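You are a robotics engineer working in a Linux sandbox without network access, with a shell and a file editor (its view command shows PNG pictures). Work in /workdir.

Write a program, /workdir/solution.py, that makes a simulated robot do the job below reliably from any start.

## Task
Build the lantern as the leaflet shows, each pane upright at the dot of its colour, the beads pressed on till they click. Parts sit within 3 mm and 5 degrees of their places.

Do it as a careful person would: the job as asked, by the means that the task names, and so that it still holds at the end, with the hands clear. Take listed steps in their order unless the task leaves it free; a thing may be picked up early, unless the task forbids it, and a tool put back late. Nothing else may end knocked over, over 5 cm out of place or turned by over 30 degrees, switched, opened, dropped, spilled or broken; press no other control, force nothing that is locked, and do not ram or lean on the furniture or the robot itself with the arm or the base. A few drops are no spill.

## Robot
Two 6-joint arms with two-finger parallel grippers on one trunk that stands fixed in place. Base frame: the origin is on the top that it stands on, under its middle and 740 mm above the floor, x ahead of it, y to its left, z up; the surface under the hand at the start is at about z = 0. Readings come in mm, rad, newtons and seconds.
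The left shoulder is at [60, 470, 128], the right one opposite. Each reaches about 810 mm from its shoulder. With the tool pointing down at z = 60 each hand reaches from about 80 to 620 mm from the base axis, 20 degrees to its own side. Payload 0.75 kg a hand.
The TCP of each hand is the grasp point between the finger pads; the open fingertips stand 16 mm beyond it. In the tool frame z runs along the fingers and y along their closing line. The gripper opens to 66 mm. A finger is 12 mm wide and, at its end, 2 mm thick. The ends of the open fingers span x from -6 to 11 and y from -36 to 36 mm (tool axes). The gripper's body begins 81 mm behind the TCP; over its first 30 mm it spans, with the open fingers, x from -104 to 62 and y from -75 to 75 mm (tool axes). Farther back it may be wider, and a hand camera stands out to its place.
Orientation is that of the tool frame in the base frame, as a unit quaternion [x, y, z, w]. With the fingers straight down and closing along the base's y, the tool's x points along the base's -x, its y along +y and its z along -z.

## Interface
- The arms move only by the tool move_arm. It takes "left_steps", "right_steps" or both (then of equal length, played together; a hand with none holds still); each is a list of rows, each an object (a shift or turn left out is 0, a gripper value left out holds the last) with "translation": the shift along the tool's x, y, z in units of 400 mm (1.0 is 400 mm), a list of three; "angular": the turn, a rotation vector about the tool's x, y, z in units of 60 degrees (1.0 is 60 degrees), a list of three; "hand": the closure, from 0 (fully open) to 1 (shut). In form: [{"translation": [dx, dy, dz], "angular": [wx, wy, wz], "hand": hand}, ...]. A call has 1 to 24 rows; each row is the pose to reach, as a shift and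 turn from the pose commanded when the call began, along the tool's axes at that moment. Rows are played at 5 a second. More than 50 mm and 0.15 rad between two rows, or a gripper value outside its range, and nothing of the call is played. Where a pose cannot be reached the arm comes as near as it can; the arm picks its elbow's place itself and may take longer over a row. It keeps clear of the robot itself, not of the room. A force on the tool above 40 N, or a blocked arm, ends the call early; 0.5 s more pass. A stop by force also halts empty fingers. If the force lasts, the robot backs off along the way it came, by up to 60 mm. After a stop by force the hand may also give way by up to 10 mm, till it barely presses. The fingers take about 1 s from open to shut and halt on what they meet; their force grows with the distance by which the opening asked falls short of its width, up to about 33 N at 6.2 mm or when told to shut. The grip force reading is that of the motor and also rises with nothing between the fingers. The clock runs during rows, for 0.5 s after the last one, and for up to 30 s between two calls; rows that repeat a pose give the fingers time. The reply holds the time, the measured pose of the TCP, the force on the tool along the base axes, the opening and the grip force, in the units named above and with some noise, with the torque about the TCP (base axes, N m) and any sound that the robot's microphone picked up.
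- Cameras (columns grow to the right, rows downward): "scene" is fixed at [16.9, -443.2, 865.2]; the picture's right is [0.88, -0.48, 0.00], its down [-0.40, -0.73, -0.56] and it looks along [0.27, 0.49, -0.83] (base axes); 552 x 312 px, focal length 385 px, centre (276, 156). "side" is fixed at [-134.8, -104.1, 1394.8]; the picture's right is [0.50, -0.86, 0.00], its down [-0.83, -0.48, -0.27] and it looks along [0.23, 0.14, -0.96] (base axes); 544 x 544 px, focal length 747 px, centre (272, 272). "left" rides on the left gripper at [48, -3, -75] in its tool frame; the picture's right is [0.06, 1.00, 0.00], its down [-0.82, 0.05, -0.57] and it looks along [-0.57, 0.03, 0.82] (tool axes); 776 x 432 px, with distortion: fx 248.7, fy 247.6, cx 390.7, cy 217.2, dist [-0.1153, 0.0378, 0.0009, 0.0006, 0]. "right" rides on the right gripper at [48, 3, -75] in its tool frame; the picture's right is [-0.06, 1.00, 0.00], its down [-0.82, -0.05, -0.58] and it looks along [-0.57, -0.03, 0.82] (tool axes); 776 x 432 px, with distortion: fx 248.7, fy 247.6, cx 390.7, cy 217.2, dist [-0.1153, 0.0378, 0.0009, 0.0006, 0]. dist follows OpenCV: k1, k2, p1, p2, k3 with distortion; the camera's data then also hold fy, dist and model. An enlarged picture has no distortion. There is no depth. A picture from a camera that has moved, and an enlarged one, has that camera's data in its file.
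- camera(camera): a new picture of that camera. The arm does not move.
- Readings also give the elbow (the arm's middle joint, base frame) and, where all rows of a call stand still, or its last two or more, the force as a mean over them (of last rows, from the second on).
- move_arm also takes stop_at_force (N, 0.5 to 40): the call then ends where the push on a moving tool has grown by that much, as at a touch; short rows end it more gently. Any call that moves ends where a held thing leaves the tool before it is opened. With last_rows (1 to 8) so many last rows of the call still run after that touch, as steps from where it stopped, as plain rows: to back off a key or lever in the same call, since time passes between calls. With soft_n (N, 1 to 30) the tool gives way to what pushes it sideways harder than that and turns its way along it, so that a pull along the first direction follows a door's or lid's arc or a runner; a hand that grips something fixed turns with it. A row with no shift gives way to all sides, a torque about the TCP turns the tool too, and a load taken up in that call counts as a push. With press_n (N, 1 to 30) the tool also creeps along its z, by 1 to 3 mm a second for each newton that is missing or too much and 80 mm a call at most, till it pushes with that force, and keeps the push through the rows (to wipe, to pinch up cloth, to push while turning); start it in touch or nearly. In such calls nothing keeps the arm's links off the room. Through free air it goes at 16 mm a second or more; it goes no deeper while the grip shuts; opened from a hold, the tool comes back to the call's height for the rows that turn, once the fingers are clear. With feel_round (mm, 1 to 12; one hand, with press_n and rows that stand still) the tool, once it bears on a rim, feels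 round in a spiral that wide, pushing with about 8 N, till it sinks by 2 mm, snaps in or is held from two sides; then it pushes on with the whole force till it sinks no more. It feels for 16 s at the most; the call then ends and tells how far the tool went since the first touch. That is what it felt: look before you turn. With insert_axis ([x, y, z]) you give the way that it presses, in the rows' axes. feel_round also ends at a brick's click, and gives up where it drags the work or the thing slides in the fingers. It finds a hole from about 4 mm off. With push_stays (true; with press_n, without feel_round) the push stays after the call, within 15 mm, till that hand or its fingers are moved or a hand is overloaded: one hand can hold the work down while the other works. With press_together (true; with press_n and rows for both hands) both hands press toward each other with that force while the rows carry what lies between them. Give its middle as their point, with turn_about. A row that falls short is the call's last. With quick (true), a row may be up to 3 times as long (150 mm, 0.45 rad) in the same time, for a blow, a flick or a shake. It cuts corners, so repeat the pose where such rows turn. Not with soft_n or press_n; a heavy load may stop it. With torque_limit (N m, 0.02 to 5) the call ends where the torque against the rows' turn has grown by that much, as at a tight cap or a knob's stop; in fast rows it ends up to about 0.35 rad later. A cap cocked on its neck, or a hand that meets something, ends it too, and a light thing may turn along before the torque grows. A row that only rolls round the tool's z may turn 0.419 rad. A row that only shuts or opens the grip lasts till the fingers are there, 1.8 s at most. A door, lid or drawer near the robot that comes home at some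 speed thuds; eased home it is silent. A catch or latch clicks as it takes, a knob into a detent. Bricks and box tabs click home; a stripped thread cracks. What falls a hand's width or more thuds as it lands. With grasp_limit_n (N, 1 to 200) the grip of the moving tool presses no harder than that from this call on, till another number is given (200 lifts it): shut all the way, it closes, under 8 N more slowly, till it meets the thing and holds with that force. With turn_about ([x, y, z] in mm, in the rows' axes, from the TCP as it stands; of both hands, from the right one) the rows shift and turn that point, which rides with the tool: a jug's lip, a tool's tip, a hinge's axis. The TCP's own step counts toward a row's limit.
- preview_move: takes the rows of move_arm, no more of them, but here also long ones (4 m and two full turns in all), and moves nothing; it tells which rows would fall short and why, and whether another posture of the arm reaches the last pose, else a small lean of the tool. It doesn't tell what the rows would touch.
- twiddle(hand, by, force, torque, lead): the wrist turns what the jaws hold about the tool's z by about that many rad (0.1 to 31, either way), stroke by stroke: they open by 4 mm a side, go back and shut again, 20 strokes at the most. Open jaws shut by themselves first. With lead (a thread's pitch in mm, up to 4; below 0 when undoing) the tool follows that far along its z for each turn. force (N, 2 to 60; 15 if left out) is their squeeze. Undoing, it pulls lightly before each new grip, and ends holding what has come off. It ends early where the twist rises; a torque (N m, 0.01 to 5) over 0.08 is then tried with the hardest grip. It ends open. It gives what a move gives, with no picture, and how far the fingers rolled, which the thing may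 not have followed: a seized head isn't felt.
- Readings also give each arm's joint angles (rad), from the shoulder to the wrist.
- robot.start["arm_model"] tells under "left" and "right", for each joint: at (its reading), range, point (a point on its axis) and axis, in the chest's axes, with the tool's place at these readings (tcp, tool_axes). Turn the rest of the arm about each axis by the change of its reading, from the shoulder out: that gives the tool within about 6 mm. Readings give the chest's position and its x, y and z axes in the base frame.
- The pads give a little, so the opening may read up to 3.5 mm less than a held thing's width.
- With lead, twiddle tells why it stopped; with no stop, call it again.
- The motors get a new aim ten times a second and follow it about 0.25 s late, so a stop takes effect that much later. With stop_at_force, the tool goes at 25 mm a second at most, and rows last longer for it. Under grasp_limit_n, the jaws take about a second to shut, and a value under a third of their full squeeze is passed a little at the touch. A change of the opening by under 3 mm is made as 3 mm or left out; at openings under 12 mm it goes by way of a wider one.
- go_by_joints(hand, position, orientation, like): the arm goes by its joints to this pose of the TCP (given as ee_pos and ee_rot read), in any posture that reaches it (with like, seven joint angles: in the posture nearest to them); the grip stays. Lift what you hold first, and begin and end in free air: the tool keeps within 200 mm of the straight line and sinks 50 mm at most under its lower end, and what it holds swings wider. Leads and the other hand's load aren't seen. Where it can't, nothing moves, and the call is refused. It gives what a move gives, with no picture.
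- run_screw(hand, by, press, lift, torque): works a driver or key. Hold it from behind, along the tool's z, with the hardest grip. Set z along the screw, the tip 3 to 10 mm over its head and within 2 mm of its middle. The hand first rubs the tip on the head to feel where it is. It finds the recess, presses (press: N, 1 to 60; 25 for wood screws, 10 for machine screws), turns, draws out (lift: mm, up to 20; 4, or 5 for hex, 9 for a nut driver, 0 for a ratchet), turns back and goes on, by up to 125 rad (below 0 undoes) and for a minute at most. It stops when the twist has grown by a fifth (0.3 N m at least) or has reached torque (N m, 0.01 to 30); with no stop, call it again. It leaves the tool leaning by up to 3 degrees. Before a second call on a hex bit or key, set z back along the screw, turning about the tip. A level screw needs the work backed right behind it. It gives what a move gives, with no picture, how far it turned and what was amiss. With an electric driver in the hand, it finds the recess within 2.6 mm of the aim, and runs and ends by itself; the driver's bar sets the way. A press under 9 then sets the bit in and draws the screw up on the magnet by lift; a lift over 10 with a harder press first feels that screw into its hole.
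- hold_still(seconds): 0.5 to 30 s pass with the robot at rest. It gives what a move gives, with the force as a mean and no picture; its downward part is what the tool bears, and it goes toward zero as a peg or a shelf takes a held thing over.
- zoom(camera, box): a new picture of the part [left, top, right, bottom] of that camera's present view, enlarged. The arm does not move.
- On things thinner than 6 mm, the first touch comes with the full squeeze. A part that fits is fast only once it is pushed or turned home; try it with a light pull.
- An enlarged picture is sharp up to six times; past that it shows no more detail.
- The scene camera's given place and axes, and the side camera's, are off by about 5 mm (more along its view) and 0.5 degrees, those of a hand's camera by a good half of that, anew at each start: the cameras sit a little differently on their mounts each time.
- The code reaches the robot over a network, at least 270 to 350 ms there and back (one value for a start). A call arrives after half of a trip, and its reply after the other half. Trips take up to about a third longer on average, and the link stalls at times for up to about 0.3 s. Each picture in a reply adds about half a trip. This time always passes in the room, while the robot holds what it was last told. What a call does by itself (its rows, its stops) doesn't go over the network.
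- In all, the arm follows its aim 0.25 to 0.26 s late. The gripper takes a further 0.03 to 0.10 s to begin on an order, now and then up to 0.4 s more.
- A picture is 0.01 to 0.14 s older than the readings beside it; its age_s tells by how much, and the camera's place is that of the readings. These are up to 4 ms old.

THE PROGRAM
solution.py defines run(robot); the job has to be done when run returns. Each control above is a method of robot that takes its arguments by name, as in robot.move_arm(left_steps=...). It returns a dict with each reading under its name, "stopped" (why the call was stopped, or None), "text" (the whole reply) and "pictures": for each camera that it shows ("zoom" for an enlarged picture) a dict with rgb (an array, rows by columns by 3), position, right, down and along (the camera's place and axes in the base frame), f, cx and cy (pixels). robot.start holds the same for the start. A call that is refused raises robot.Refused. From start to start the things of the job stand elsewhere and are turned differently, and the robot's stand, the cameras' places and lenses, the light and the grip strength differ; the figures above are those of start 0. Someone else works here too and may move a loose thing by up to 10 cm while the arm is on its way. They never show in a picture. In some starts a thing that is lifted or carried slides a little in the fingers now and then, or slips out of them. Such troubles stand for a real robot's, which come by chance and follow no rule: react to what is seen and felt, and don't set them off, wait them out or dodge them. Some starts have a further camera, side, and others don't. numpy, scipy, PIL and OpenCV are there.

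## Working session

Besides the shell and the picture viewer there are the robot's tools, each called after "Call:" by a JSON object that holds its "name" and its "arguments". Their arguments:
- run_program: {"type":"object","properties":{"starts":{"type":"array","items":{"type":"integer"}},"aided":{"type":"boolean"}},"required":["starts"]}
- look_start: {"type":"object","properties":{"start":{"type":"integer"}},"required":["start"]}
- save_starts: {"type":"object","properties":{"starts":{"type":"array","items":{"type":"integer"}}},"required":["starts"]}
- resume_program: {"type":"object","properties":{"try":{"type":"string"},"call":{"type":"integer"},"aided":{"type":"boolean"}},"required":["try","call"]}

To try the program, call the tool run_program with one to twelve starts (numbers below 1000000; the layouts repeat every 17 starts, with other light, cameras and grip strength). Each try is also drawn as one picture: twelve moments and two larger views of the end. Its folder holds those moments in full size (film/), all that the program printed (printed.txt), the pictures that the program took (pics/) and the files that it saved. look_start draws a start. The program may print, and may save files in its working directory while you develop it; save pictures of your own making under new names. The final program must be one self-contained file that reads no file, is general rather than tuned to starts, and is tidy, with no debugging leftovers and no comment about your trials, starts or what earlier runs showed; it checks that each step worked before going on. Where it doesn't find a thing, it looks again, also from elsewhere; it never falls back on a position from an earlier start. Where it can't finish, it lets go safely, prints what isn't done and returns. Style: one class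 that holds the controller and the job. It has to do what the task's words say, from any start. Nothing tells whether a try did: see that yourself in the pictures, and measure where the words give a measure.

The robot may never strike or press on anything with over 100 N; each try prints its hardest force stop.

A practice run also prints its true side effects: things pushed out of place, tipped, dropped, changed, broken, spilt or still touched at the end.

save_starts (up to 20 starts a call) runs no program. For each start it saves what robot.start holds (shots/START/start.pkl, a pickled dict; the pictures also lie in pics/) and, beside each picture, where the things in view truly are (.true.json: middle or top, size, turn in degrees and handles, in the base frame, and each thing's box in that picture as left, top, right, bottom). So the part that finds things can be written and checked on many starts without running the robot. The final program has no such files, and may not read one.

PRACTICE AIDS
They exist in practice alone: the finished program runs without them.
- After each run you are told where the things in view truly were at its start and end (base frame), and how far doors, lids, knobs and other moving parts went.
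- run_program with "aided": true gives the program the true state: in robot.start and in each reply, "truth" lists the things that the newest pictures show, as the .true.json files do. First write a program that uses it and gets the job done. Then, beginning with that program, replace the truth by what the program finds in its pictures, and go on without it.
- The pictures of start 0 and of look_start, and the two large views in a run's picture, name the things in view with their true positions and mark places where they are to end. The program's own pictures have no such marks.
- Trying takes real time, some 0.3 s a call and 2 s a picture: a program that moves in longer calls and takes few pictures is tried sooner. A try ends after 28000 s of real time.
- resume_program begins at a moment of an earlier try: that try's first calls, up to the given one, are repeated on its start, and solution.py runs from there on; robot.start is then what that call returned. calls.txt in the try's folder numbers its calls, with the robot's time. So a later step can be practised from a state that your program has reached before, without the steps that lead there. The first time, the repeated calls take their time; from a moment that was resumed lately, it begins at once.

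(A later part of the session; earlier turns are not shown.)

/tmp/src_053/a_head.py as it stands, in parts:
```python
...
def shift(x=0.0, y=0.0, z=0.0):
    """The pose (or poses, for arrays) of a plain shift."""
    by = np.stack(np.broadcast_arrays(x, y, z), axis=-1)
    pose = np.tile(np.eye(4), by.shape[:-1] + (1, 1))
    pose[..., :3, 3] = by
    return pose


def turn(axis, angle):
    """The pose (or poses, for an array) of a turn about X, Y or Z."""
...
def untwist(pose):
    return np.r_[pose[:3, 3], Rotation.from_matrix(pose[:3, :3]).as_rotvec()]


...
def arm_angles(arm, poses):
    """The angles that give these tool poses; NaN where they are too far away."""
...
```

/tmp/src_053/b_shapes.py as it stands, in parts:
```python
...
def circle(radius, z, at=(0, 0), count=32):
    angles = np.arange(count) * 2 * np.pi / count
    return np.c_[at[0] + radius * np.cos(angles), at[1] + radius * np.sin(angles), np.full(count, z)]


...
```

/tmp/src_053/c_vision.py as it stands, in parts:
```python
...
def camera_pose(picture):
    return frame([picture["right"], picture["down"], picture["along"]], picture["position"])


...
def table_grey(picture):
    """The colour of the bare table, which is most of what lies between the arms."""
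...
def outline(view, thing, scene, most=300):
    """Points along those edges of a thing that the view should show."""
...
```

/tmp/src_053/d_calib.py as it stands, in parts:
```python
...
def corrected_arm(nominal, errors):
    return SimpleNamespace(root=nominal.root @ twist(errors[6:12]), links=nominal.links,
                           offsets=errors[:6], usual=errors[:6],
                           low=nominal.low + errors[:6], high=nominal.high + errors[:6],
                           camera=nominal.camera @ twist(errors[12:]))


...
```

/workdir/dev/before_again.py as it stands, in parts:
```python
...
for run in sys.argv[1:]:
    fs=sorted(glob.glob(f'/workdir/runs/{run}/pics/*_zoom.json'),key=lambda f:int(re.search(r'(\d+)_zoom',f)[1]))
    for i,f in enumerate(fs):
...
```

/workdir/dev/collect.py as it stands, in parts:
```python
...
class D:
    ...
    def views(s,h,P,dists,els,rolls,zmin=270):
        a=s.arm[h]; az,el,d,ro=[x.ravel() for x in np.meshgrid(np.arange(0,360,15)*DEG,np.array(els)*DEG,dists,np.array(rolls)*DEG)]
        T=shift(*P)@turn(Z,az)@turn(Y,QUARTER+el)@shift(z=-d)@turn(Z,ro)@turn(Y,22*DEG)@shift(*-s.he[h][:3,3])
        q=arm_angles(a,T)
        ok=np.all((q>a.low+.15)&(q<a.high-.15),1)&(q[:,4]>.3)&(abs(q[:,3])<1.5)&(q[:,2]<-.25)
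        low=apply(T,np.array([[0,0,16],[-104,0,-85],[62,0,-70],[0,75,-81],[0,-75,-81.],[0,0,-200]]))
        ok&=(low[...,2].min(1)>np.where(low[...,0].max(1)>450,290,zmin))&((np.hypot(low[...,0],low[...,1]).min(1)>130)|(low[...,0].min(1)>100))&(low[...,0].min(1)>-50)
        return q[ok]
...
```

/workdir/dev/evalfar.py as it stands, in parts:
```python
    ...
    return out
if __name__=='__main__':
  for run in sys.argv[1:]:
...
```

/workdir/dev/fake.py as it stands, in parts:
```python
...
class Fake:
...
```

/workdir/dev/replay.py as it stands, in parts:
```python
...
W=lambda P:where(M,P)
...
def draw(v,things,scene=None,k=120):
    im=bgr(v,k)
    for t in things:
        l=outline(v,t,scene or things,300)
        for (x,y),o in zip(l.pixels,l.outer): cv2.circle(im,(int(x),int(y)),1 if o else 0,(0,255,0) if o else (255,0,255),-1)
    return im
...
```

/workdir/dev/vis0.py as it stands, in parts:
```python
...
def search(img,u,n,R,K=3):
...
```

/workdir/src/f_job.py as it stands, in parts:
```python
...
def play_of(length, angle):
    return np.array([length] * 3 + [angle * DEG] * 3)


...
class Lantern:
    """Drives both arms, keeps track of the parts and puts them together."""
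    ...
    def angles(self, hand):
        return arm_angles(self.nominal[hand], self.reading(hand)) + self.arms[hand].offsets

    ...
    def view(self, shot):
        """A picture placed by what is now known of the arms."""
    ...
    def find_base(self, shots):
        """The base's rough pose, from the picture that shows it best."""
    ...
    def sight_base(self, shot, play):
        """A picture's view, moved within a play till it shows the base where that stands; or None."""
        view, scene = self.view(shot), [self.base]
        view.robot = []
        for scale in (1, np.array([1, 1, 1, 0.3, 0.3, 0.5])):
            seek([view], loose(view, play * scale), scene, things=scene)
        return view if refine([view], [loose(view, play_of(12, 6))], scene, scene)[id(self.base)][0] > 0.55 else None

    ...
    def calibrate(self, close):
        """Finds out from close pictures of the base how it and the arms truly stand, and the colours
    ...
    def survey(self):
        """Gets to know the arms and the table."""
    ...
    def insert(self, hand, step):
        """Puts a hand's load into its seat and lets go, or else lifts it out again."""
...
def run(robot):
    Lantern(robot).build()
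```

```bash
cd /workdir && dev/lg 055_start137 . 220 | head -30; ls runs/055_start137/ | head -30; echo; dev/lg 055_start136 . 200 | head -64
```

```text
21 find_base (369.6 -44.7 0|0 0 77.1)
69 calibrate False (369.6 -44.7 0|0 0 77.1) {} 0
82 find_base (370.9 -46.5 0|0 0 76.9)
130 calibrate False (370.9 -46.5 0|0 0 76.9) {} 0
145 find_base (373.3 -48.7 0|0 0 76.9)
191 calibrate False (373.3 -48.7 0|0 0 76.9) {} 0
191 RAISE in survey RuntimeError("the base wasn't seen well enough")
calls.txt
film
film.png
log.txt
pics
printed.txt
solution.py

21 find_base (318.3 44.4 0|0 0 67.2)
69 calibrate True (314.9 51.3 0|0 0 66.8) {'green': 3, 'blue': 2, 'red': 0, 'yellow': 1} [0.38 0.81 0.81 0.27 1.27 0.25 0.17 0.22 0.37 0.34 0.26 0.25 0.36]
69 find leaflet 0.29@466,-5
69 find block 0.23@233,-189
69 find_panes green:0.43 blue:0.54 red:0.57 yellow:0.64
69 find roof 0.33@348,511
69 try_out 0.04 (325.3 210.5 12.0|9.0 89.7 -9.0)
69 find_fallen 0 
69 find post 0.48@160,94 0.53@338,206 0.43@262,277 0.26@80,225
69 find light 0.28@254,356
69 find bead 0.45@190,-42 0.43@135,3 0.42@120,-36 0.29@84,-162
69 take_stock True
69 CHECKPOINT survey real 117 cpu 14
69 choose light left at (253.9 356.3 0|0 0 0) tilt 0
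72 locate light True gain 0.57 li97/171 (253.8 356.9 2.2|0 0 0)
76 close_on gap 36.0 force 18.2 (-2.0 0 21.2|46.2 173.2 -0.2)
77 CHECKPOINT took_light real 132 cpu 15
85 measure True part (-0.1 0.5 0.9|-0.4 -1.3 0) base (-0.3 0.2 0|0 0 0) wr [1.9 -1.2 1.7] S70 ba74/596 li70/262 []
85 CHECKPOINT lined real 155 cpu 16
89 measure True part (0.2 0 0.2|0 0.1 0) base (0 1.3 0|0 0 0.1) wr [0.4 0.7 0.7] S46 0.25:46/1:51/5:57 ba77/380 li46/192 []
90 poise 1.7 (-2.5 0.8 8.1|0.2 0.3 0.1) F 2 -2 4
91 poise 1.1 (-1.4 0 9.4|0.2 0 0.1) F 1 -2 4
92 poise 0.5 (-1.1 0.8 8.2|0.1 0 0.1) F 0 0 4
93 sink 4.3 0 (-1.0 1.5 5.3|0.4 0.1 0.2) F 2 -3 4
94 sink 1.4 0 (-0.7 1.6 3.8|0.4 0.2 0.1) F 1 -1 6
95 sink 2.4 5 (-0.6 1.7 3.6|0.2 0.4 -0.2) F 1 0 8
96 eased (-0.5 1.5 3.8|0.1 0.3 -0.2) F 0 1 0
98 tipped [0.87 -0.5 ] (0.7 -0.6 3.5|0.2 -0.2 -0.2) F -6 10 1
99 sink -0.5 0 (-0.9 0.5 3.3|0.4 -0.2 -0.2) F -4 5 6
100 eased (-0.8 0.3 3.5|0.2 -0.2 -0.2) F -3 7 1
102 measure True part (0 0 -0.1|0 0 0) base (0.7 1.9 0|0 0 0) wr [-0. -0.4 0.3] S62 0.25:62/1:61/5:63 ba73/339 li62/200 []
105 measure True part (0.1 -0.1 0.1|0 0 0) base (1.0 1.5 0|0 0 0.1) wr [-0.4 0.1 -0.5] S47 0.25:47/1:49/5:56 ba78/344 li47/196 []
106 poise 0.8 (-0.6 0 8.7|-0.3 -0.2 -0.1) F 2 -2 5
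107 poise 1.1 (-1.8 0.2 8.1|-0.1 0 0.1) F 2 -2 4
108 poise 0.4 (-0.9 0.3 8.3|0.1 -0.2 0.1) F 2 -1 5
109 sink 4.4 0 (-1.3 1.4 7.0|0.2 0.1 0.2) F 2 -2 6
110 sink 5.7 5 (-0.1 1.7 3.8|0.2 0 0) F 2 -3 4
111 sink 1.0 0 (-0.3 1.7 3.4|0.2 0.2 -0.1) F 2 -4 7
112 eased (-0.2 1.7 3.5|0.2 0.2 -0.1) F 2 -3 5
114 tipped [0.87 -0.5 ] (0.6 0 3.7|0.3 0.1 0) F -5 9 1
115 sink -0.3 0 (-1.1 1.1 3.5|0.4 0 0) F 2 -4 8
116 eased (-1.1 1.1 3.6|0.4 0 0) F 0 -2 4
119 measure True part (0 0 0|0 0 0) base (1.5 2.2 0|0 0 0) wr [0.3 -0.4 0.1] S50 0.25:50/1:54/5:56 ba78/342 li50/203 []
120 poise 0.7 (0.7 -1.1 7.1|-0.1 0 0.2) F 1 -2 4
121 poise 1.1 (0.7 -1.5 7.7|0 -0.2 0) F 1 -2 4
122 poise 1.2 (1.2 -1.1 5.7|-0.2 -0.2 0) F 0 1 3
123 poise 0.7 (1.1 -0.9 8.6|-0.1 -0.1 0) F 2 -1 2
124 sink 4.7 0 (0.8 -0.3 5.4|-0.2 0 -0.1) F 0 0 3
125 sink 1.4 0 (0.8 0.3 4.7|-0.1 0 -0.2) F 3 -5 10
126 sink 3.2 5 (0.9 0.4 4.7|0 0 -0.2) F 3 -4 12
127 eased (0.8 0.6 4.7|0.2 0.1 -0.2) F 7 -11 6
129 tipped [-0.87 0.5 ] (-1.1 2.8 3.8|0.4 0 -0.2) F 6 -10 1
130 sink -0.2 0 (0.3 0.6 3.6|0.3 0.2 -0.2) F 4 -6 10
131 eased (0.2 0.6 3.7|0.4 0.3 -0.3) F 3 -3 5
134 measure True part (-0.1 0 -0.1|0 0 0) base (1.2 1.5 0|0 0 0.2) wr [-0.1 0.2 0.2] S55 0.25:55/1:54/5:58 ba77/342 li55/197 []
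135 poise 0.2 (-0.7 0.5 7.8|0 -0.1 0.1) F 1 0 5
136 sink 3.8 0 (-0.4 1.1 4.7|0.1 0 0) F 1 -2 5
137 sink 1.0 0 (-0.4 0.8 3.8|0.1 0.1 -0.1) F 1 -3 7
138 sink 2.4 5 (-0.2 0.9 3.8|0.2 0.1 -0.2) F -1 0 9
139 eased (-0.3 0.8 3.9|0.1 0.3 -0.2) F -1 2 0
141 tipped [0.87 -0.5 ] (0.6 -0.2 4.0|0.5 0.2 0) F -5 9 2
142 sink 0 0 (-1.1 0.9 3.9|0.5 0.2 0) F 2 -5 7
143 eased (-1.1 0.9 4.0|0.5 0.2 0) F 0 1 1
146 measure True part (-0.1 0 0.1|0 0 0) base (1.6 2.4 0|0 0 -0.1) wr [0.1 -0.3 0.1] S61 0.25:61/1:57/5:62 ba82/343 li61/198 []
```

```bash
cd /workdir && ls dev; cat dev/replay.py; grep -n "calibrate\|sight_base\|find_base" dev/traces.py; grep -h "calibrate" runs/05[01]*/log.txt | sed -E 's/.*\} //; s/  */ /g' | cut -c1-120; ls runs/055_start137/pics | grep png | tr '\n' ' '
```

```text
__pycache__
assemble.py
before_again.py
cal1.py
cal2.py
cal3.py
cal4.py
collect.py
data.py
drop.py
dry.py
evalcal.py
evalfar.py
evalfit.py
evalsight.py
evalstock.py
fake.py
fallen.py
lb
lg
lib0.py
meas1.py
meas2.py
mem.sh
noway.py
patch.py
plan.py
plot.py
replay.py
rs
sides.py
simcal.py
slid.py
stat_bead.py
stat_bead2.py
stat_enter.py
stat_light.py
stat_slide.py
stub.py
t13.py
t54.py
t64.py
t64b.py
traces.py
vis0.py
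wrap.py
import sys,pickle,glob,time; sys.path[:0]=['/workdir/src','/workdir/dev','/workdir']
import f_job as M
from f_job import *
from mont import mont
from wrap import where
np.set_printoptions(precision=2,suppress=True,linewidth=200)
W=lambda P:where(M,P)
def state(path):
    L=Lantern.__new__(Lantern); L.eases={}; L.duds=[]; vars(L).update(pickle.load(open(sorted(glob.glob('/workdir/runs/'+path))[-1],'rb'))); return L
def bgr(v,k=120): return np.clip((v.rgb/v.balance if hasattr(v,'rgb') else v.image)*k,0,255).astype(np.uint8)[...,::-1].copy()
def draw(v,things,scene=None,k=120):
    im=bgr(v,k)
    for t in things:
        l=outline(v,t,scene or things,300)
        for (x,y),o in zip(l.pixels,l.outer): cv2.circle(im,(int(x),int(y)),1 if o else 0,(0,255,0) if o else (255,0,255),-1)
    return im
import json,os
def pic(run,n):
    z=[int(l.split()[0]) for l in open(f'/workdir/runs/{run}/calls.txt') if l.strip().endswith('zoom')]
    n=sorted(int(f.split('_')[0]) for f in os.listdir(f'/workdir/runs/{run}/pics') if f.endswith('zoom.json'))[z.index(n)]
    p=json.load(open(f'/workdir/runs/{run}/pics/{n:03d}_zoom.json')); p['rgb']=cv2.imread(f'/workdir/runs/{run}/pics/{n:03d}_zoom.png')[...,::-1].copy(); return p
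def shot(L,run,n,cam,angles=None):
    p=pic(run,n); a={h:arm_angles(L.nominal[h],L.reading(h)) for h in HANDS}; a.update(angles or {})
    a[cam]=arm_angles(L.nominal[cam],camera_pose(p)@inv(L.nominal[cam].camera))
    return SimpleNamespace(camera=cam,picture=p,gaps={h:L.gap(h) for h in HANDS},angles=a)
9:trace('find_base',lambda s,a,r:W(r.local))
10:trace('calibrate',lambda s,a,r:f'{r} {W(s.base.local)} {s.dots} {M.last_solve_errors[2] if r else 0}')
[0.39 0.24 0.16 0.33 0.37 0.29 0.2 0.51 0.26 0.31 0.21 0.27 0.24 0.2 0.52 0.41]
[0.31 0.36 0.46 0.14 0.22 0.21 0.61 0.17 0.4 0.25 0.43 0.43 0.16 0.71 0.36 0.27]
[0.79 0.39 0.64 0.51 0.65 0.55 0.24 0.25 0.2 0.11 0.49 0.17]
[0.53 0.27 0.49 0.3 0.4 0.32 0.34 0.31 0.43 0.39 0.32 0.34 0.37 0.5 0.22 0.36]
[0.32 0.25 0.19 0.16 0.21 0.22 0.22 0.57 0.4 0.47 0.14 0.4 0.73 0.31 0.51]
[0.09 0.15 0.18 0.18 0.41 0.33 0.26 0.2 0.13 0.14 0.36 0.35 0.36 0.2 0.3 0.12]
[0.38 0.82 0.38 0.43 0.45 0.39 0.59 0.19 0.28 0.63 0.78 0.36 0.46]
[0.12 0.21 0.26 0.27 0.31 0.54 0.28 0.32 0.13 0.33 0.48 0.71 0.19 0.55 0.36 0.66]
[0.47 0.4 0.3 0.55 0.86 0.31 0.65 0.45 0.25 0.33 0.88 0.43 0.62 0.29 0.36 0.27]
[0.38 0.29 0.14 0.29 0.27 0.32 0.17 0.55 0.15 0.14 0.21 0.22 0.17 0.24 0.17 0.39]
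[0.2 0.26 0.33 0.24 0.22 0.1 0.2 0.38 0.28 0.48 0.16 0.34 0.44 0.15 0.27 0.38]
[0.33 0.17 0.25 0.25 0.28 0.24 0.34 0.33 0.45 0.37 0.29 0.36 1.36 0.25 0.67]
[0.7 0.22 0.31 0.49 0.4 0.29 0.37 0.62 0.3 0.33 0.47 0.35 0.8 0.35 0.22 0.38]
[0.29 0.43 0.28 0.31 0.17 0.27 0.34 0.49 0.23 0.33 0.17 0.22 0.42 0.25 0.24 0.22]
[0.48 0.35 0.25 0.39 0.29 0.27 0.34 0.48 0.34 0.48 0.31 0.32 0.47 0.07 0.42 0.83]
[0.49 0.4 0.12 0.25 0.37 0.32 0.48 0.35 0.31 0.3 0.25 0.5 0.2 0.17 0.19 0.42]
[0.3 0.18 0.33 0.25 0.51 0.36 0.35 0.37 0.16 0.24 0.4 0.42 0.34 1.37 0.31 0.34]
[0.31 0.29 0.3 0.25 0.47 0.22 0.25 0.16 0.43 0.44 0.36 0.4 0.34 0.2 0.38 0.57]
[0.33 0.16 0.47 0.43 0.6 0.14 0.37 0.21 0.37 0.24 0.28 0.32 0.51 0.3 0.24 0.29]
[0.23 0.35 0.25 0.2 0.29 0.41 0.32 0.18 0.33 0.23 0.33 0.18 0.22]
[0.22 0.17 0.28 0.18 0.09 0.15 0.19 0.31 0.26 0.24 0.18 0.27 0.21 0.76 0.27]
[0.49 0.41 0.4 0.2 0.35 0.6 0.22 0.15 0.33 0.77 0.95 0.26 0.2 0.31 1.07 0.02]
[0.16 0.26 0.5 0.29 0.12 0.19 0.38 0.24 0.22 0.2 0.3 0.98 0.4 ]
[0.63 0.4 0.16 0.33 0.29 0.35 0.22 0.19 0.29 0.36 0.13 0.53 0.52 0.32 0.16]
000_left.png 000_right.png 000_scene.png 000_side.png 009_zoom.png 011_zoom.png 014_zoom.png 016_zoom.png 020_zoom.png 023_zoom.png 025_zoom.png 030_zoom.png 031_zoom.png 035_zoom.png 038_zoom.png 043_zoom.png 046_zoom.png 047_zoom.png 049_zoom.png 054_zoom.png 057_zoom.png 063_zoom.png 064_zoom.png 068_zoom.png 071_zoom.png 076_zoom.png 078_zoom.png 079_zoom.png 083_zoom.png 087_zoom.png 089_zoom.png 092_zoom.png 094_zoom.png 095_zoom.png 097_zoom.png 101_zoom.png 102_zoom.png 104_zoom.png 108_zoom.png 109_zoom.png 114_zoom.png 116_zoom.png 120_zoom.png 122_zoom.png 123_zoom.png 126_zoom.png 129_zoom.png 132_zoom.png 137_zoom.png 138_zoom.png 141_zoom.png 144_zoom.png 148_zoom.png 150_zoom.png 151_zoom.png 155_zoom.png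 158_zoom.png 161_zoom.png 163_zoom.png 165_zoom.png 167_zoom.png 170_zoom.png 174_zoom.png 175_zoom.png 178_zoom.png 181_zoom.png 182_zoom.png 186_zoom.png 188_zoom.png 191_zoom.png 193_zoom.png 194_zoom.png 197_zoom.png 200_zoom.png 202_zoom.png 207_zoom.png 208_zoom.png 211_zoom.png 213_zoom.png 218_zoom.png 220_zoom.png 221_zoom.png 223_zoom.png 227_zoom.png 229_zoom.png 
```

Call:
{"name": "save_starts", "arguments": {"starts": [136,137]}}

```text
shots/136: start.pkl, pics/000_scene.true.json, pics/000_right.true.json, pics/000_left.true.json, pics/000_side.true.json
shots/137: start.pkl, pics/000_scene.true.json, pics/000_right.true.json, pics/000_left.true.json, pics/000_side.true.json
```

```bash
cd /workdir && cat dev/fake.py | head -30; sed -n 1,40p dev/traces.py | cut -c1-260; ls shots | tr '\n' ' '
```

```text
"""A kinematic stand-in for the robot, for dry runs without pictures."""
import sys,pickle; sys.path[:0]=['/workdir/src','/workdir/dev','/workdir']
from f_job import *
class Fake:
    class Refused(Exception): pass
    def __init__(s,S):
        s.start=pickle.load(open(f'/workdir/shots/{S}/start.pkl','rb')); s.r={k:v for k,v in s.start.items() if k!='pictures'}; s.T={}; s.rows=0; s.calls=0
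        for h in HANDS: s.T[h]=shift(*s.r[h+'_ee_pos']); s.T[h][:3,:3]=Rotation.from_quat(s.r[h+'_ee_rot']).as_matrix()
    def out(s):
        s.calls+=1
        for h in HANDS: s.r[h+'_ee_pos']=s.T[h][:3,3].tolist(); s.r[h+'_ee_rot']=Rotation.from_matrix(s.T[h][:3,:3]).as_quat().tolist()
        return dict(s.r,text='',stopped=None)
    def move_arm(s,**k):
        for h in HANDS:
            last=np.eye(4)
            for row in k.get(h+'_steps',[]):
                P=twist(np.r_[np.array(row['translation'])*400,np.array(row['angular'])*np.pi/3]); d=untwist(inv(last)@P); last=P; s.rows+=1
                if np.linalg.norm(d[:3])>50 or np.linalg.norm(d[3:])>.15: raise s.Refused(f'step {d}')
                if 'hand' in row: s.r[h+'_finger_gap']=66*(1-row['hand'])
            s.T[h]=s.T[h]@last
        return s.out()
    def go_by_joints(s,hand,position,orientation,like):
        s.T[hand]=shift(*position); s.T[hand][:3,:3]=Rotation.from_quat(orientation).as_matrix(); return s.out()
    def zoom(s,camera,box):
        p=dict(s.start['pictures'][camera])
        if camera in HANDS:
            T0=shift(*s.start[camera+'_ee_pos']); T0[:3,:3]=Rotation.from_quat(s.start[camera+'_ee_rot']).as_matrix()
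            C=s.T[camera]@inv(T0)@camera_pose(p); p.update(right=C[:3,0],down=C[:3,1],along=C[:3,2],position=C[:3,3])
        return dict(pictures=dict(zoom=p))
from wrap import where
W=lambda P:where(M,P)
def spy(name):
    f=getattr(M,name); f=getattr(f,'orig',f)
    def g(*a,**k): r=f(*a,**k); setattr(M,'last_'+name,r); setattr(M,'args_'+name,a); return r
    g.orig=f; setattr(M,name,g); import c_vision; hasattr(c_vision,name) and setattr(c_vision,name,g)
for n in('seek','refine','solve_errors'): spy(n)
shares=lambda s:' '.join(f'{t.kind[:2]}{int(100*M.last_refine[id(t)][0])}/{M.last_refine[id(t)][1]}' for t in s.scene if M.last_refine[id(t)][1])
trace('find_base',lambda s,a,r:W(r.local))
trace('calibrate',lambda s,a,r:f'{r} {W(s.base.local)} {s.dots} {M.last_solve_errors[2] if r else 0}')
trace('find',lambda s,a,r:a[0]+' '+' '.join(f'{t.likeness:.2f}@{t.local[0,3]:.0f},{t.local[1,3]:.0f}' for t in r))
trace('find_panes',lambda s,a,r:' '.join(f'{t.colour}:{t.likeness:.2f}' for t in s.scene if t.parent is a[0]))
trace('survey',lambda s,a,r:s.save('survey'))
trace('locate',lambda s,a,r:(s.draw(a[1],'locate_'+a[0].kind),f'{a[0].kind} {r} gain {M.last_seek:.2f} {shares(s)} {W(a[0].local)}')[1])
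trace('settle',lambda s,a,r:None if r else f'{r} {a[0]} miss {(s.tool(a[0])-a[1])[:3,3]} lead {np.round(s.drives[a[0]].lead*1000)}')
trace('route',lambda s,a,r:None if len(r)<4 else f'{a[0]} {len(r)} legs')
trace('travel',lambda s,a,r:None)
def note(s,hand,seat,tag,foot=None):
    if hand is None: return s.log('  ',tag)
    P=s.load(hand).local if s.load(hand) else M.shift(*foot)@M.inv(M.shift(*-seat[:3,3])@seat); pose=seat if foot is not None else s.over(hand,seat,0)
    P=M.inv(pose@P)@s.tool(hand)@P; s.log('  ',tag,W(P),'F',*np.round(s.reply[hand+'_wrist_force']).astype(int))
Dev.note=note
trace('choose',lambda s,a,r:f'{r[0].kind} {r[1]} at {W(M.pose_of(r[0]))} tilt {np.degrees(np.arccos(-r[2][2,2])):.0f}')
trace('close_on',lambda s,a,r:f'gap {s.gap(a[0])} force {s.reply[a[0]+"_gripper_force"]} {W(a[1].local)}')
def fitted(s,a,r): s._f.append(f'{r.doubt}:{int(100*r.share)}'); M.fits.append((r,M.args_refine[0],M.last_refine))
trace('fit_part',fitted)
def chosen(s,a):
    r,v,M.last_refine=next((f for f in M.fits if f[0].poses[0] is s.scene[0].local),M.fits[0]); return v
def before_measure(s,a): s._f=[]; M.fits=[]; s._b=(a[0].local.copy(),s.base.local.copy(),s.tools())
wr=lambda s,t:(s.tool(t.parent)-s._b[2][t.parent])[:3,3].round(1) if t.parent in M.HANDS else ''
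trace('measure',lambda s,a,r:(s.draw(chosen(s,a),'measure_'+a[0].kind),f'{r} part {W(a[0].local@M.inv(s._b[0]))} base {W(M.inv(s._b[1])@s.base.local)} wr {wr(s,a[0])} S{int(100*M.last_refine[id(a[0])][0])} {"/".join(s._f) if len(s._f)>1 else ""} {shares(s)} {[
trace('take',lambda s,a,r:s.save('took_'+a[1].kind))
trace('line_up',lambda s,a,r:(setattr(s,'lined',(a[0],r)),s.save('lined'),delattr(s,'lined'))[1])
trace('do',lambda s,a,r:s.save('fit_'+a[0].kind))
trace('check',lambda s,a,r:r)
trace('press_top',lambda s,a,r:'')
trace('enter',lambda s,a,r:r)
trace('clear',lambda s,a,r:None)
trace('hand_over',lambda s,a,r:s.save('handed'))
trace('set_down',lambda s,a,r:s.save('set'))
0 1 10 11 12 13 136 137 14 15 16 2 3 38 4 5 6 7 8 9 
```

```bash
cd /workdir && cat > dev/recal.py <<'E'
"""Replays the calibration of a run from its pictures."""
import sys; sys.path.insert(0,'/workdir/dev')
from replay import *
from fake import Fake
import re as RE
cv2.setNumThreads(1)
def load(run,attempt=0):
    S=int(run.split('start')[1]); F=Fake(S%17); d=f'/workdir/runs/{run}/pics/'
    L=Lantern(F)
    for n in ('left','right','scene'):
        p=json.load(open(d+f'000_{n}.json')); p['rgb']=cv2.imread(d+f'000_{n}.png')[...,::-1].copy(); L.balance[n]=table_grey(p)
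    ck=glob.glob(f'/workdir/runs/{run}/ck_*survey.pkl')
    if ck: K=pickle.load(open(ck[0],'rb')); L.nominal=K['nominal']; L.balance=K['balance']; L.was=K
    elif os.path.exists(f'/workdir/shots/{S}'): L=Lantern(Fake(S))
    L.arms={h:corrected_arm(L.nominal[h],0*ERROR_PLAY) for h in HANDS}
    fs=sorted(glob.glob(d+'*_zoom.json'),key=lambda f:int(RE.search(r'(\d+)_zoom',f)[1]))[27*attempt:27*attempt+27]
    cams=['scene']+['left']*3+['right']*3+['left']*10+['right']*10; shots=[]
    park={h:arm_angles(L.arms[h],shift(L.arms[h].root[0,3]+230,L.arms[h].root[1,3],350)@turn(Y,np.pi)) for h in HANDS}
    for f,c in zip(fs,cams):
        p=json.load(open(f)); p['rgb']=cv2.imread(f[:-4]+'png')[...,::-1].copy(); a=dict(park)
        if c in HANDS: a[c]=arm_angles(L.nominal[c],camera_pose(p)@inv(L.nominal[c].camera))
        shots.append(SimpleNamespace(camera=c,picture=p,gaps=dict(left=66,right=66),angles=a))
    L.base=L.find_base(shots[:7]); L.scene=[L.base]
    close=[shots[k+i] for k in (7,17) for i in (0,2,3,4,5,7,8,9)]
    return L,shots,close
def sheet(L,close,play,out):
    ims=[]
    for s in close:
        v0=L.view(s); v0.robot=[]; last={}
        orig=M.refine
        def spy(views,*a,**k): r=orig(views,*a,**k); last.update(v=views[0],r=r); return r
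        M.refine=spy; ok=L.sight_base(s,play); M.refine=orig
        im=draw(last['v'],[L.base]); 
        for x,y in outline(v0,L.base,[L.base]).pixels: cv2.circle(im,(int(x),int(y)),1,(0,0,255),-1)
        d=untwist(inv(v0.pose)@last['v'].pose); im=cv2.resize(im,(400,225),interpolation=cv2.INTER_AREA)
        cv2.putText(im,f"{s.camera[0]} {last['r'][id(L.base)][0]:.2f} {d[:3].round()} {np.degrees(d[3:]).round(1)}",(2,14),0,.42,(0,255,255) if ok else (0,0,255),1); ims.append(im)
    cv2.imwrite(out,np.vstack([np.hstack(ims[i:i+4]) for i in range(0,16,4)]))
if __name__=='__main__':
    L,shots,close=load(sys.argv[1]); print(W(L.base.local),L.balance); sheet(L,close,play_of(8,3.2),sys.argv[2])
E
python3 dev/recal.py 055_start137 m1.png; python3 dev/recal.py 055_start136 m2.png; ls -la m1.png m2.png
```

```text
(369.6 -44.7 0.0|0.0 0.0 77.1) {'left': array([198., 188., 180.], dtype=float32), 'right': array([129., 123., 118.], dtype=float32), 'scene': array([118., 112., 107.], dtype=float32)}
(318.3 44.4 0.0|0.0 0.0 67.2) {'left': array([127., 125., 125.], dtype=float32), 'right': array([138.5, 126. , 117. ], dtype=float32), 'scene': array([115., 116., 118.], dtype=float32)}
-rw-r--r-- 1 agent agent 1948004 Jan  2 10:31 m1.png
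-rw-r--r-- 1 agent agent 2036611 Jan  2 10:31 m2.png
```

View /workdir/m1.png

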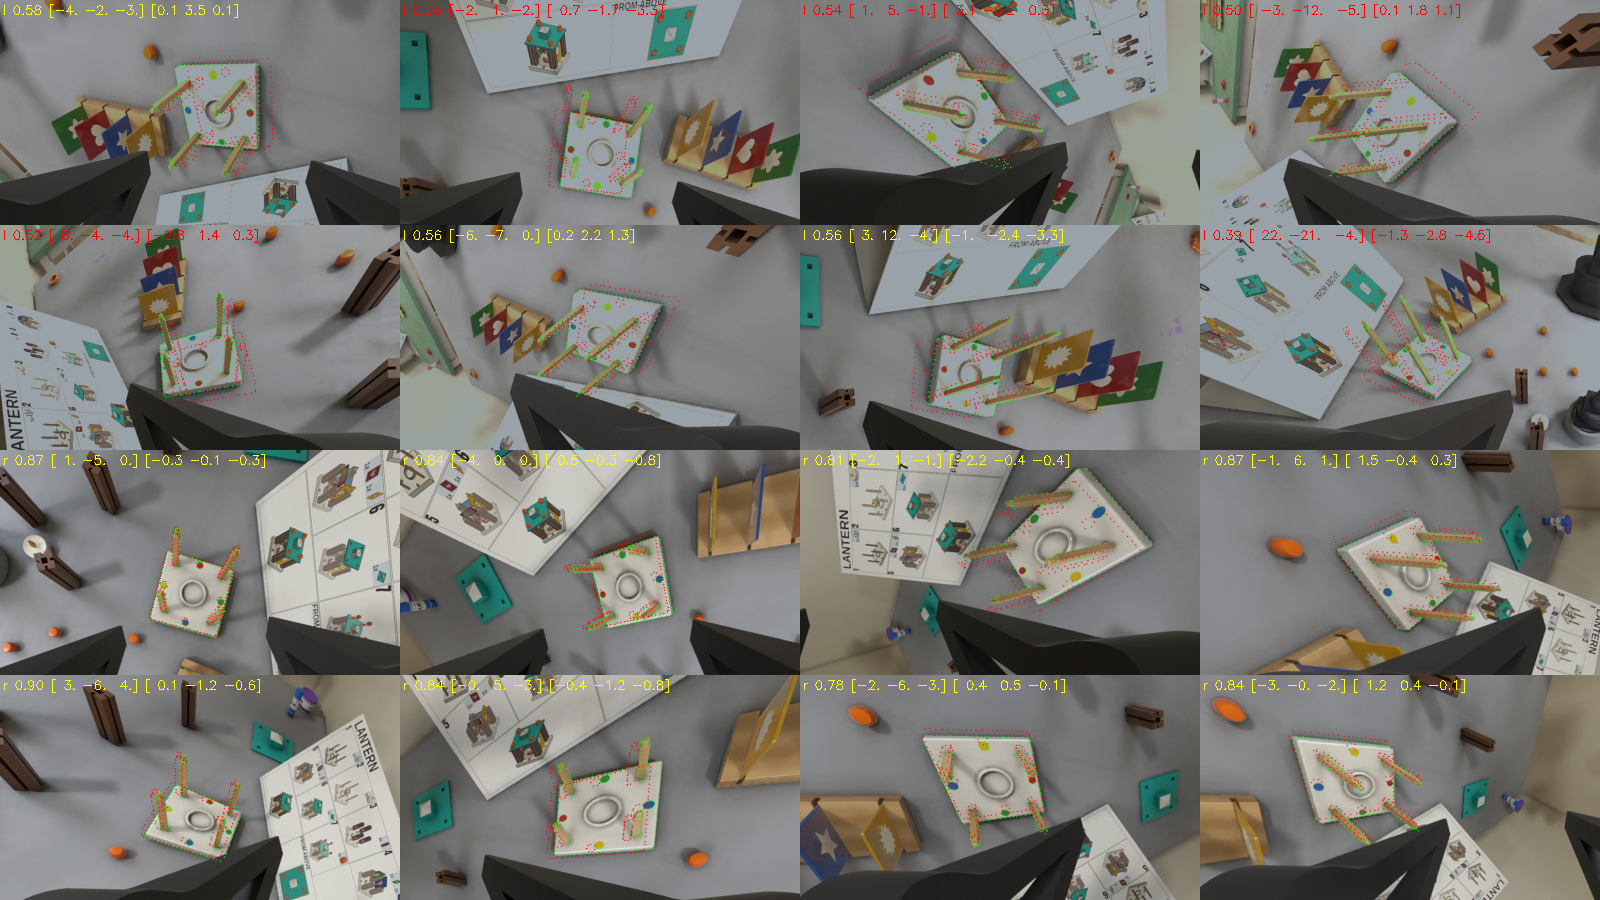

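View /workdir/m2.png

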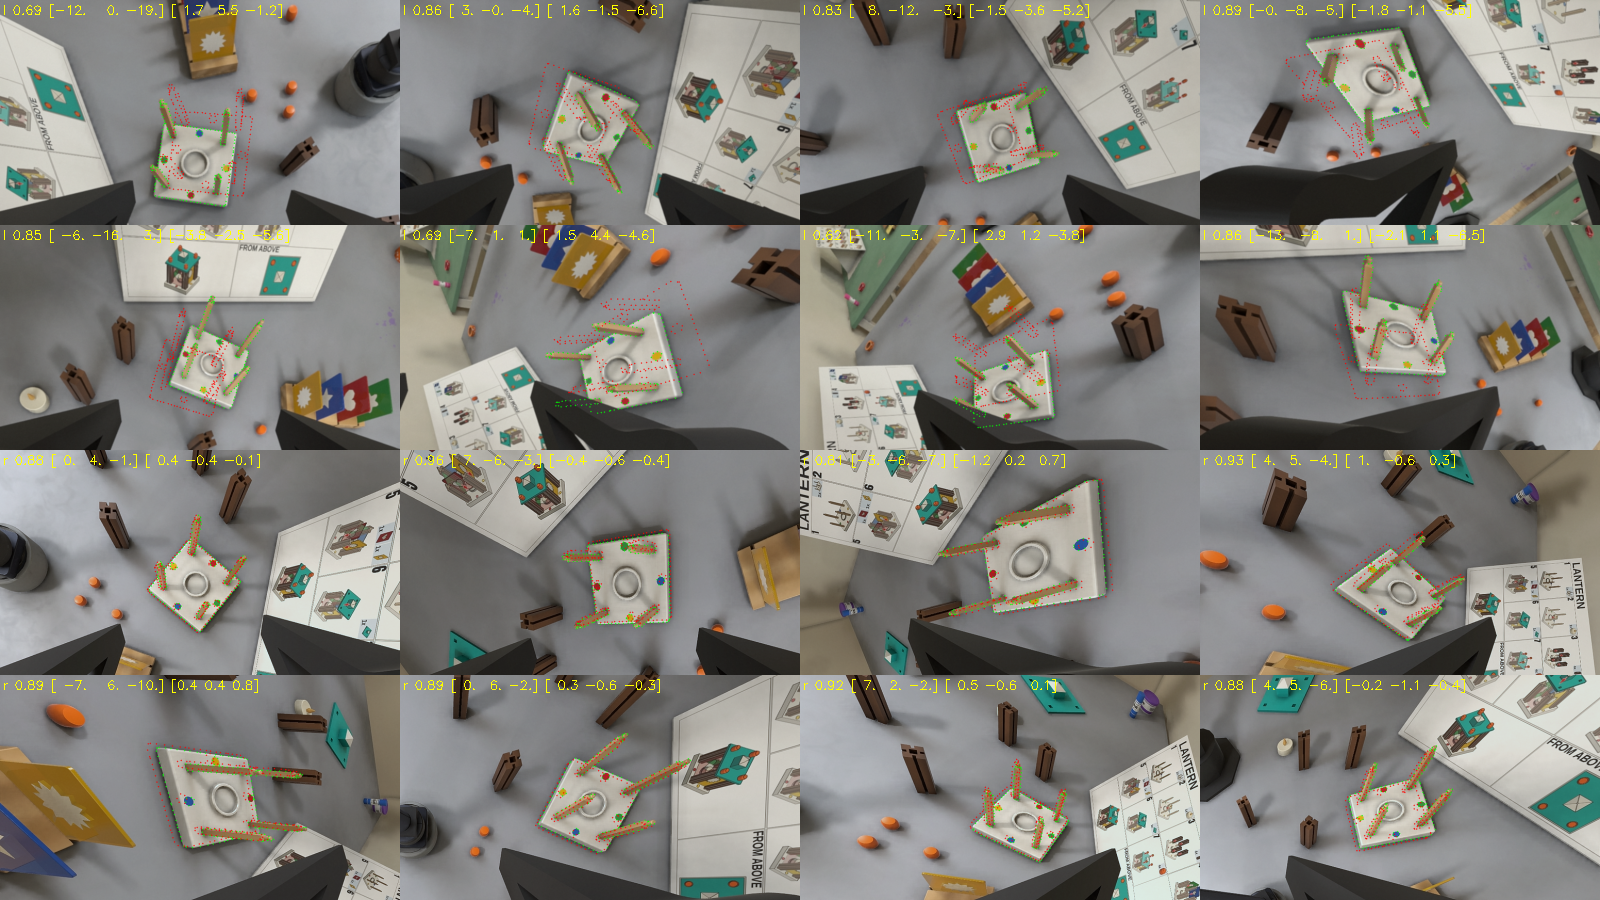

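```bash
cd /workdir && cat > /tmp/c136.py <<'E'
import sys; sys.path.insert(0,'/workdir/dev')
from recal import *
for run in sys.argv[1:]:
    L,shots,close=load(run)
    orig=getattr(M.solve_errors,'o',M.solve_errors); keep=[]
    def spy(nom,s,b):
        r=orig(nom,s,b); keep.append((s,b)); print(' pass',W(r[1]),r[2]); return r
    spy.o=orig; M.solve_errors=spy
    print(run,L.calibrate(close))
    r=orig(L.nominal,*keep[-1])
    for h in HANDS: e=r[0][h]; print(h,np.degrees(e[:6]),e[6:9],np.degrees(e[9:12]),e[12:15],np.degrees(e[15:]))
    for s in close[:8]: print(np.degrees(s.angles['left']).round())
    pickle.dump((L.nominal,keep),open(f'/tmp/cal_{run}.pkl','wb'))
E
python3 /tmp/c136.py 055_start136 054_start136; python3 - <<'E'
import sys; sys.path.insert(0,'/workdir/dev')
from replay import *
seen={}
for d in glob.glob('/workdir/runs/0[3-5]*/pics'):
    S=int(d.split('start')[1].split('/')[0])
    if S in seen or not os.path.exists(d+'/000_scene.json'): continue
    try: seen[S]=[table_grey(dict(json.load(open(d+f'/000_{n}.json')),rgb=cv2.imread(d+f'/000_{n}.png')[...,::-1].copy())).max() for n in('left','right','scene')]
    except Exception as e: pass
v=np.array(list(seen.values())); print(len(v),np.percentile(v[:,:2],[0,5,25,50,75,95,100]),np.percentile(v[:,2],[0,5,50,95,100]))
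print(sorted(((max(x[:2]),S) for S,x in seen.items()),reverse=True)[:10]); print(sorted(((min(x[:2]),S) for S,x in seen.items()))[:6])
E
```

```text
 pass (314.9 51.3 0.0|0.0 0.0 66.7) [4.01 0.46 1.08 0.7  3.56 3.56 0.21 1.36 0.14 0.25 1.24 0.47 1.29 0.43 0.36 0.26]
 pass (315.0 51.3 0.0|0.0 0.0 66.7) [3.76 0.46 1.11 0.75 3.48 3.73 0.23 1.27 0.25 0.21 0.22 0.42 0.36 0.35 0.23 0.38]
 pass (314.9 51.3 0.0|0.0 0.0 66.8) [0.38 0.81 0.81 0.27 1.27 0.25 0.17 0.22 0.37 0.34 0.26 0.25 0.36]
055_start136 True
left [ 0.97  0.27  0.31 -3.43  2.89 -2.08] [1.51 3.8  4.93] [0.14 0.87 0.33] [-0.12 -0.9  -1.56] [ 0.03 -0.23 -0.19]
right [ 0.4  -0.46  0.33  0.06 -0.44  0.9 ] [-1.51 -3.8   0.11] [ 0.03 -0.1   0.14] [ 0.38 -3.3  -1.48] [ 0.01 -0.13 -0.08]
[ -34.   81.  -69.  -31.   87. -105.]
[-68.  94. -82.  13.  81.  29.]
[-85.  58. -34.  33. 113.  62.]
[-49.  60. -30.   1.  85.  75.]
[-112.   95.  -81.   50.   98.   86.]
[ -54.  114. -112.  -28.   26.  -59.]
[ -7. 109. -99. -66.  70. -42.]
[ -94.  124. -106.   27.   46.  109.]
 pass (315.0 51.3 0.0|0.0 0.0 66.8) [3.96 0.47 0.96 0.68 3.69 2.87 0.16 1.32 0.17 0.16 0.21 0.3  0.43 0.18 0.19 0.32]
 pass (314.9 51.3 0.0|0.0 0.0 66.8) [3.36 0.43 0.96 0.87 3.51 3.35 0.17 1.1  0.11 0.19 0.27 0.31 0.38 0.21 0.22 0.16]
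 pass (314.9 51.5 0.0|0.0 0.0 66.8) [0.45 0.59 0.87 0.13 1.23 0.13 0.1  0.28 0.32 0.89 0.31 0.31 0.33]
054_start136 True
left [ 1.    0.4   0.23 -3.47  2.89 -2.02] [1.54 3.58 4.71] [0.18 0.9  0.34] [ 0.13 -0.66 -1.6 ] [ 0.07 -0.21 -0.19]
right [ 0.4  -0.41  0.26  0.04 -0.49  0.91] [-1.54 -3.58  0.94] [-0.02 -0.08  0.14] [ 0.37 -3.27 -1.33] [ 0.01 -0.13 -0.08]
[ -33.   81.  -69.  -31.   87. -105.]
[-68.  94. -82.  13.  81.  29.]
[-85.  58. -34.  33. 113.  62.]
[-49.  59. -30.   1.  85.  75.]
[-112.   95.  -81.   50.   98.   86.]
[ -54.  114. -112.  -28.   26.  -59.]
[ -8. 109. -99. -66.  69. -42.]
[ -94.  124. -106.   27.   46.  108.]
94 [103.   118.35 131.   139.   150.25 170.   198.  ] [ 87.  110.3 124.5 146.4 153. ]
[(np.float32(198.0), 146), (np.float32(198.0), 137), (np.float32(187.0), 78), (np.float32(185.0), 112), (np.float32(179.0), 129), (np.float32(179.0), 105), (np.float32(176.0), 98), (np.float32(174.0), 95), (np.float32(170.0), 100), (np.float32(170.0), 25)]
[(np.float32(103.0), 14), (np.float32(108.0), 127), (np.float32(110.0), 21), (np.float32(112.0), 76), (np.float32(113.0), 55), (np.float32(114.0), 132)]
```

```bash
cd /workdir; wc -l src/*; cat src/d_calib.py; cat /tmp/c136.py
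```

```text
      0 src/__pycache__
    127 src/a_head.py
    198 src/b_shapes.py
    314 src/c_vision.py
     41 src/d_calib.py
    169 src/e_body.py
   1151 src/f_job.py
   2000 total
from c_vision import *
#<<<

# ---------------------------------------------------------------- calibration
# An arm's errors: six angle offsets, a twist of its foot and a twist of its camera's mount.

ERROR_PLAY = np.array([0.02, 0.015, 0.015, 0.05, 0.05, 0.05] + [5.0] * 3 + [0.012] * 3 + [4.0] * 3 + [0.006] * 3)


def corrected_arm(nominal, errors):
    return SimpleNamespace(root=nominal.root @ twist(errors[6:12]), links=nominal.links,
                           offsets=errors[:6], usual=errors[:6],
                           low=nominal.low + errors[:6], high=nominal.high + errors[:6],
                           camera=nominal.camera @ twist(errors[12:]))


def solve_errors(nominal, sightings, base_pose):
    """The errors of both arms and the base's pose that best explain how the base was seen. A
    sighting is a hand, its angles as read and the base's pose in its camera. Also returns by how
    many mm each sighting is missed."""
    marks = np.vstack([oblong(60, 60, DECK), oblong(PITCH, PITCH, ROD_TIP)])
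    hands = np.array([hand for hand, _, _ in sightings])
    angles = np.array([read for _, read, _ in sightings])
    seen = apply(np.array([pose for _, _, pose in sightings]), marks)

    def unpack(x):
        errors = {hand: six * ERROR_PLAY for hand, six in zip(HANDS, x[3:].reshape(2, -1))}
        return errors, base_pose @ shift(*x[:2] * 50) @ turn(Z, x[2] * 0.3)

    def misses(x):
        errors, base = unpack(x)
        expected = np.zeros_like(seen)
        for hand in HANDS:
            arm, rows = corrected_arm(nominal[hand], errors[hand]), hands == hand
            expected[rows] = apply(inv(tool_pose(arm, angles[rows] + arm.offsets) @ arm.camera) @ base, marks)
        return (expected - seen) * (1, 1, 0.4)

    x = np.zeros(3 + 2 * len(ERROR_PLAY))
    for loss, scale in (("linear", 1.0), ("cauchy", 3.0)):
        x = least_squares(lambda v: np.r_[misses(v).ravel() / 0.25, v], x, loss=loss, f_scale=scale, max_nfev=25).x
    return *unpack(x), np.sqrt(np.mean(np.sum(misses(x) ** 2, axis=2), axis=1))
import sys; sys.path.insert(0,'/workdir/dev')
from recal import *
for run in sys.argv[1:]:
    L,shots,close=load(run)
    orig=getattr(M.solve_errors,'o',M.solve_errors); keep=[]
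    def spy(nom,s,b):
        r=orig(nom,s,b); keep.append((s,b)); print(' pass',W(r[1]),r[2]); return r
    spy.o=orig; M.solve_errors=spy
    print(run,L.calibrate(close))
    r=orig(L.nominal,*keep[-1])
    for h in HANDS: e=r[0][h]; print(h,np.degrees(e[:6]),e[6:9],np.degrees(e[9:12]),e[12:15],np.degrees(e[15:]))
    for s in close[:8]: print(np.degrees(s.angles['left']).round())
    pickle.dump((L.nominal,keep),open(f'/tmp/cal_{run}.pkl','wb'))wc: src/__pycache__: Is a directory
```

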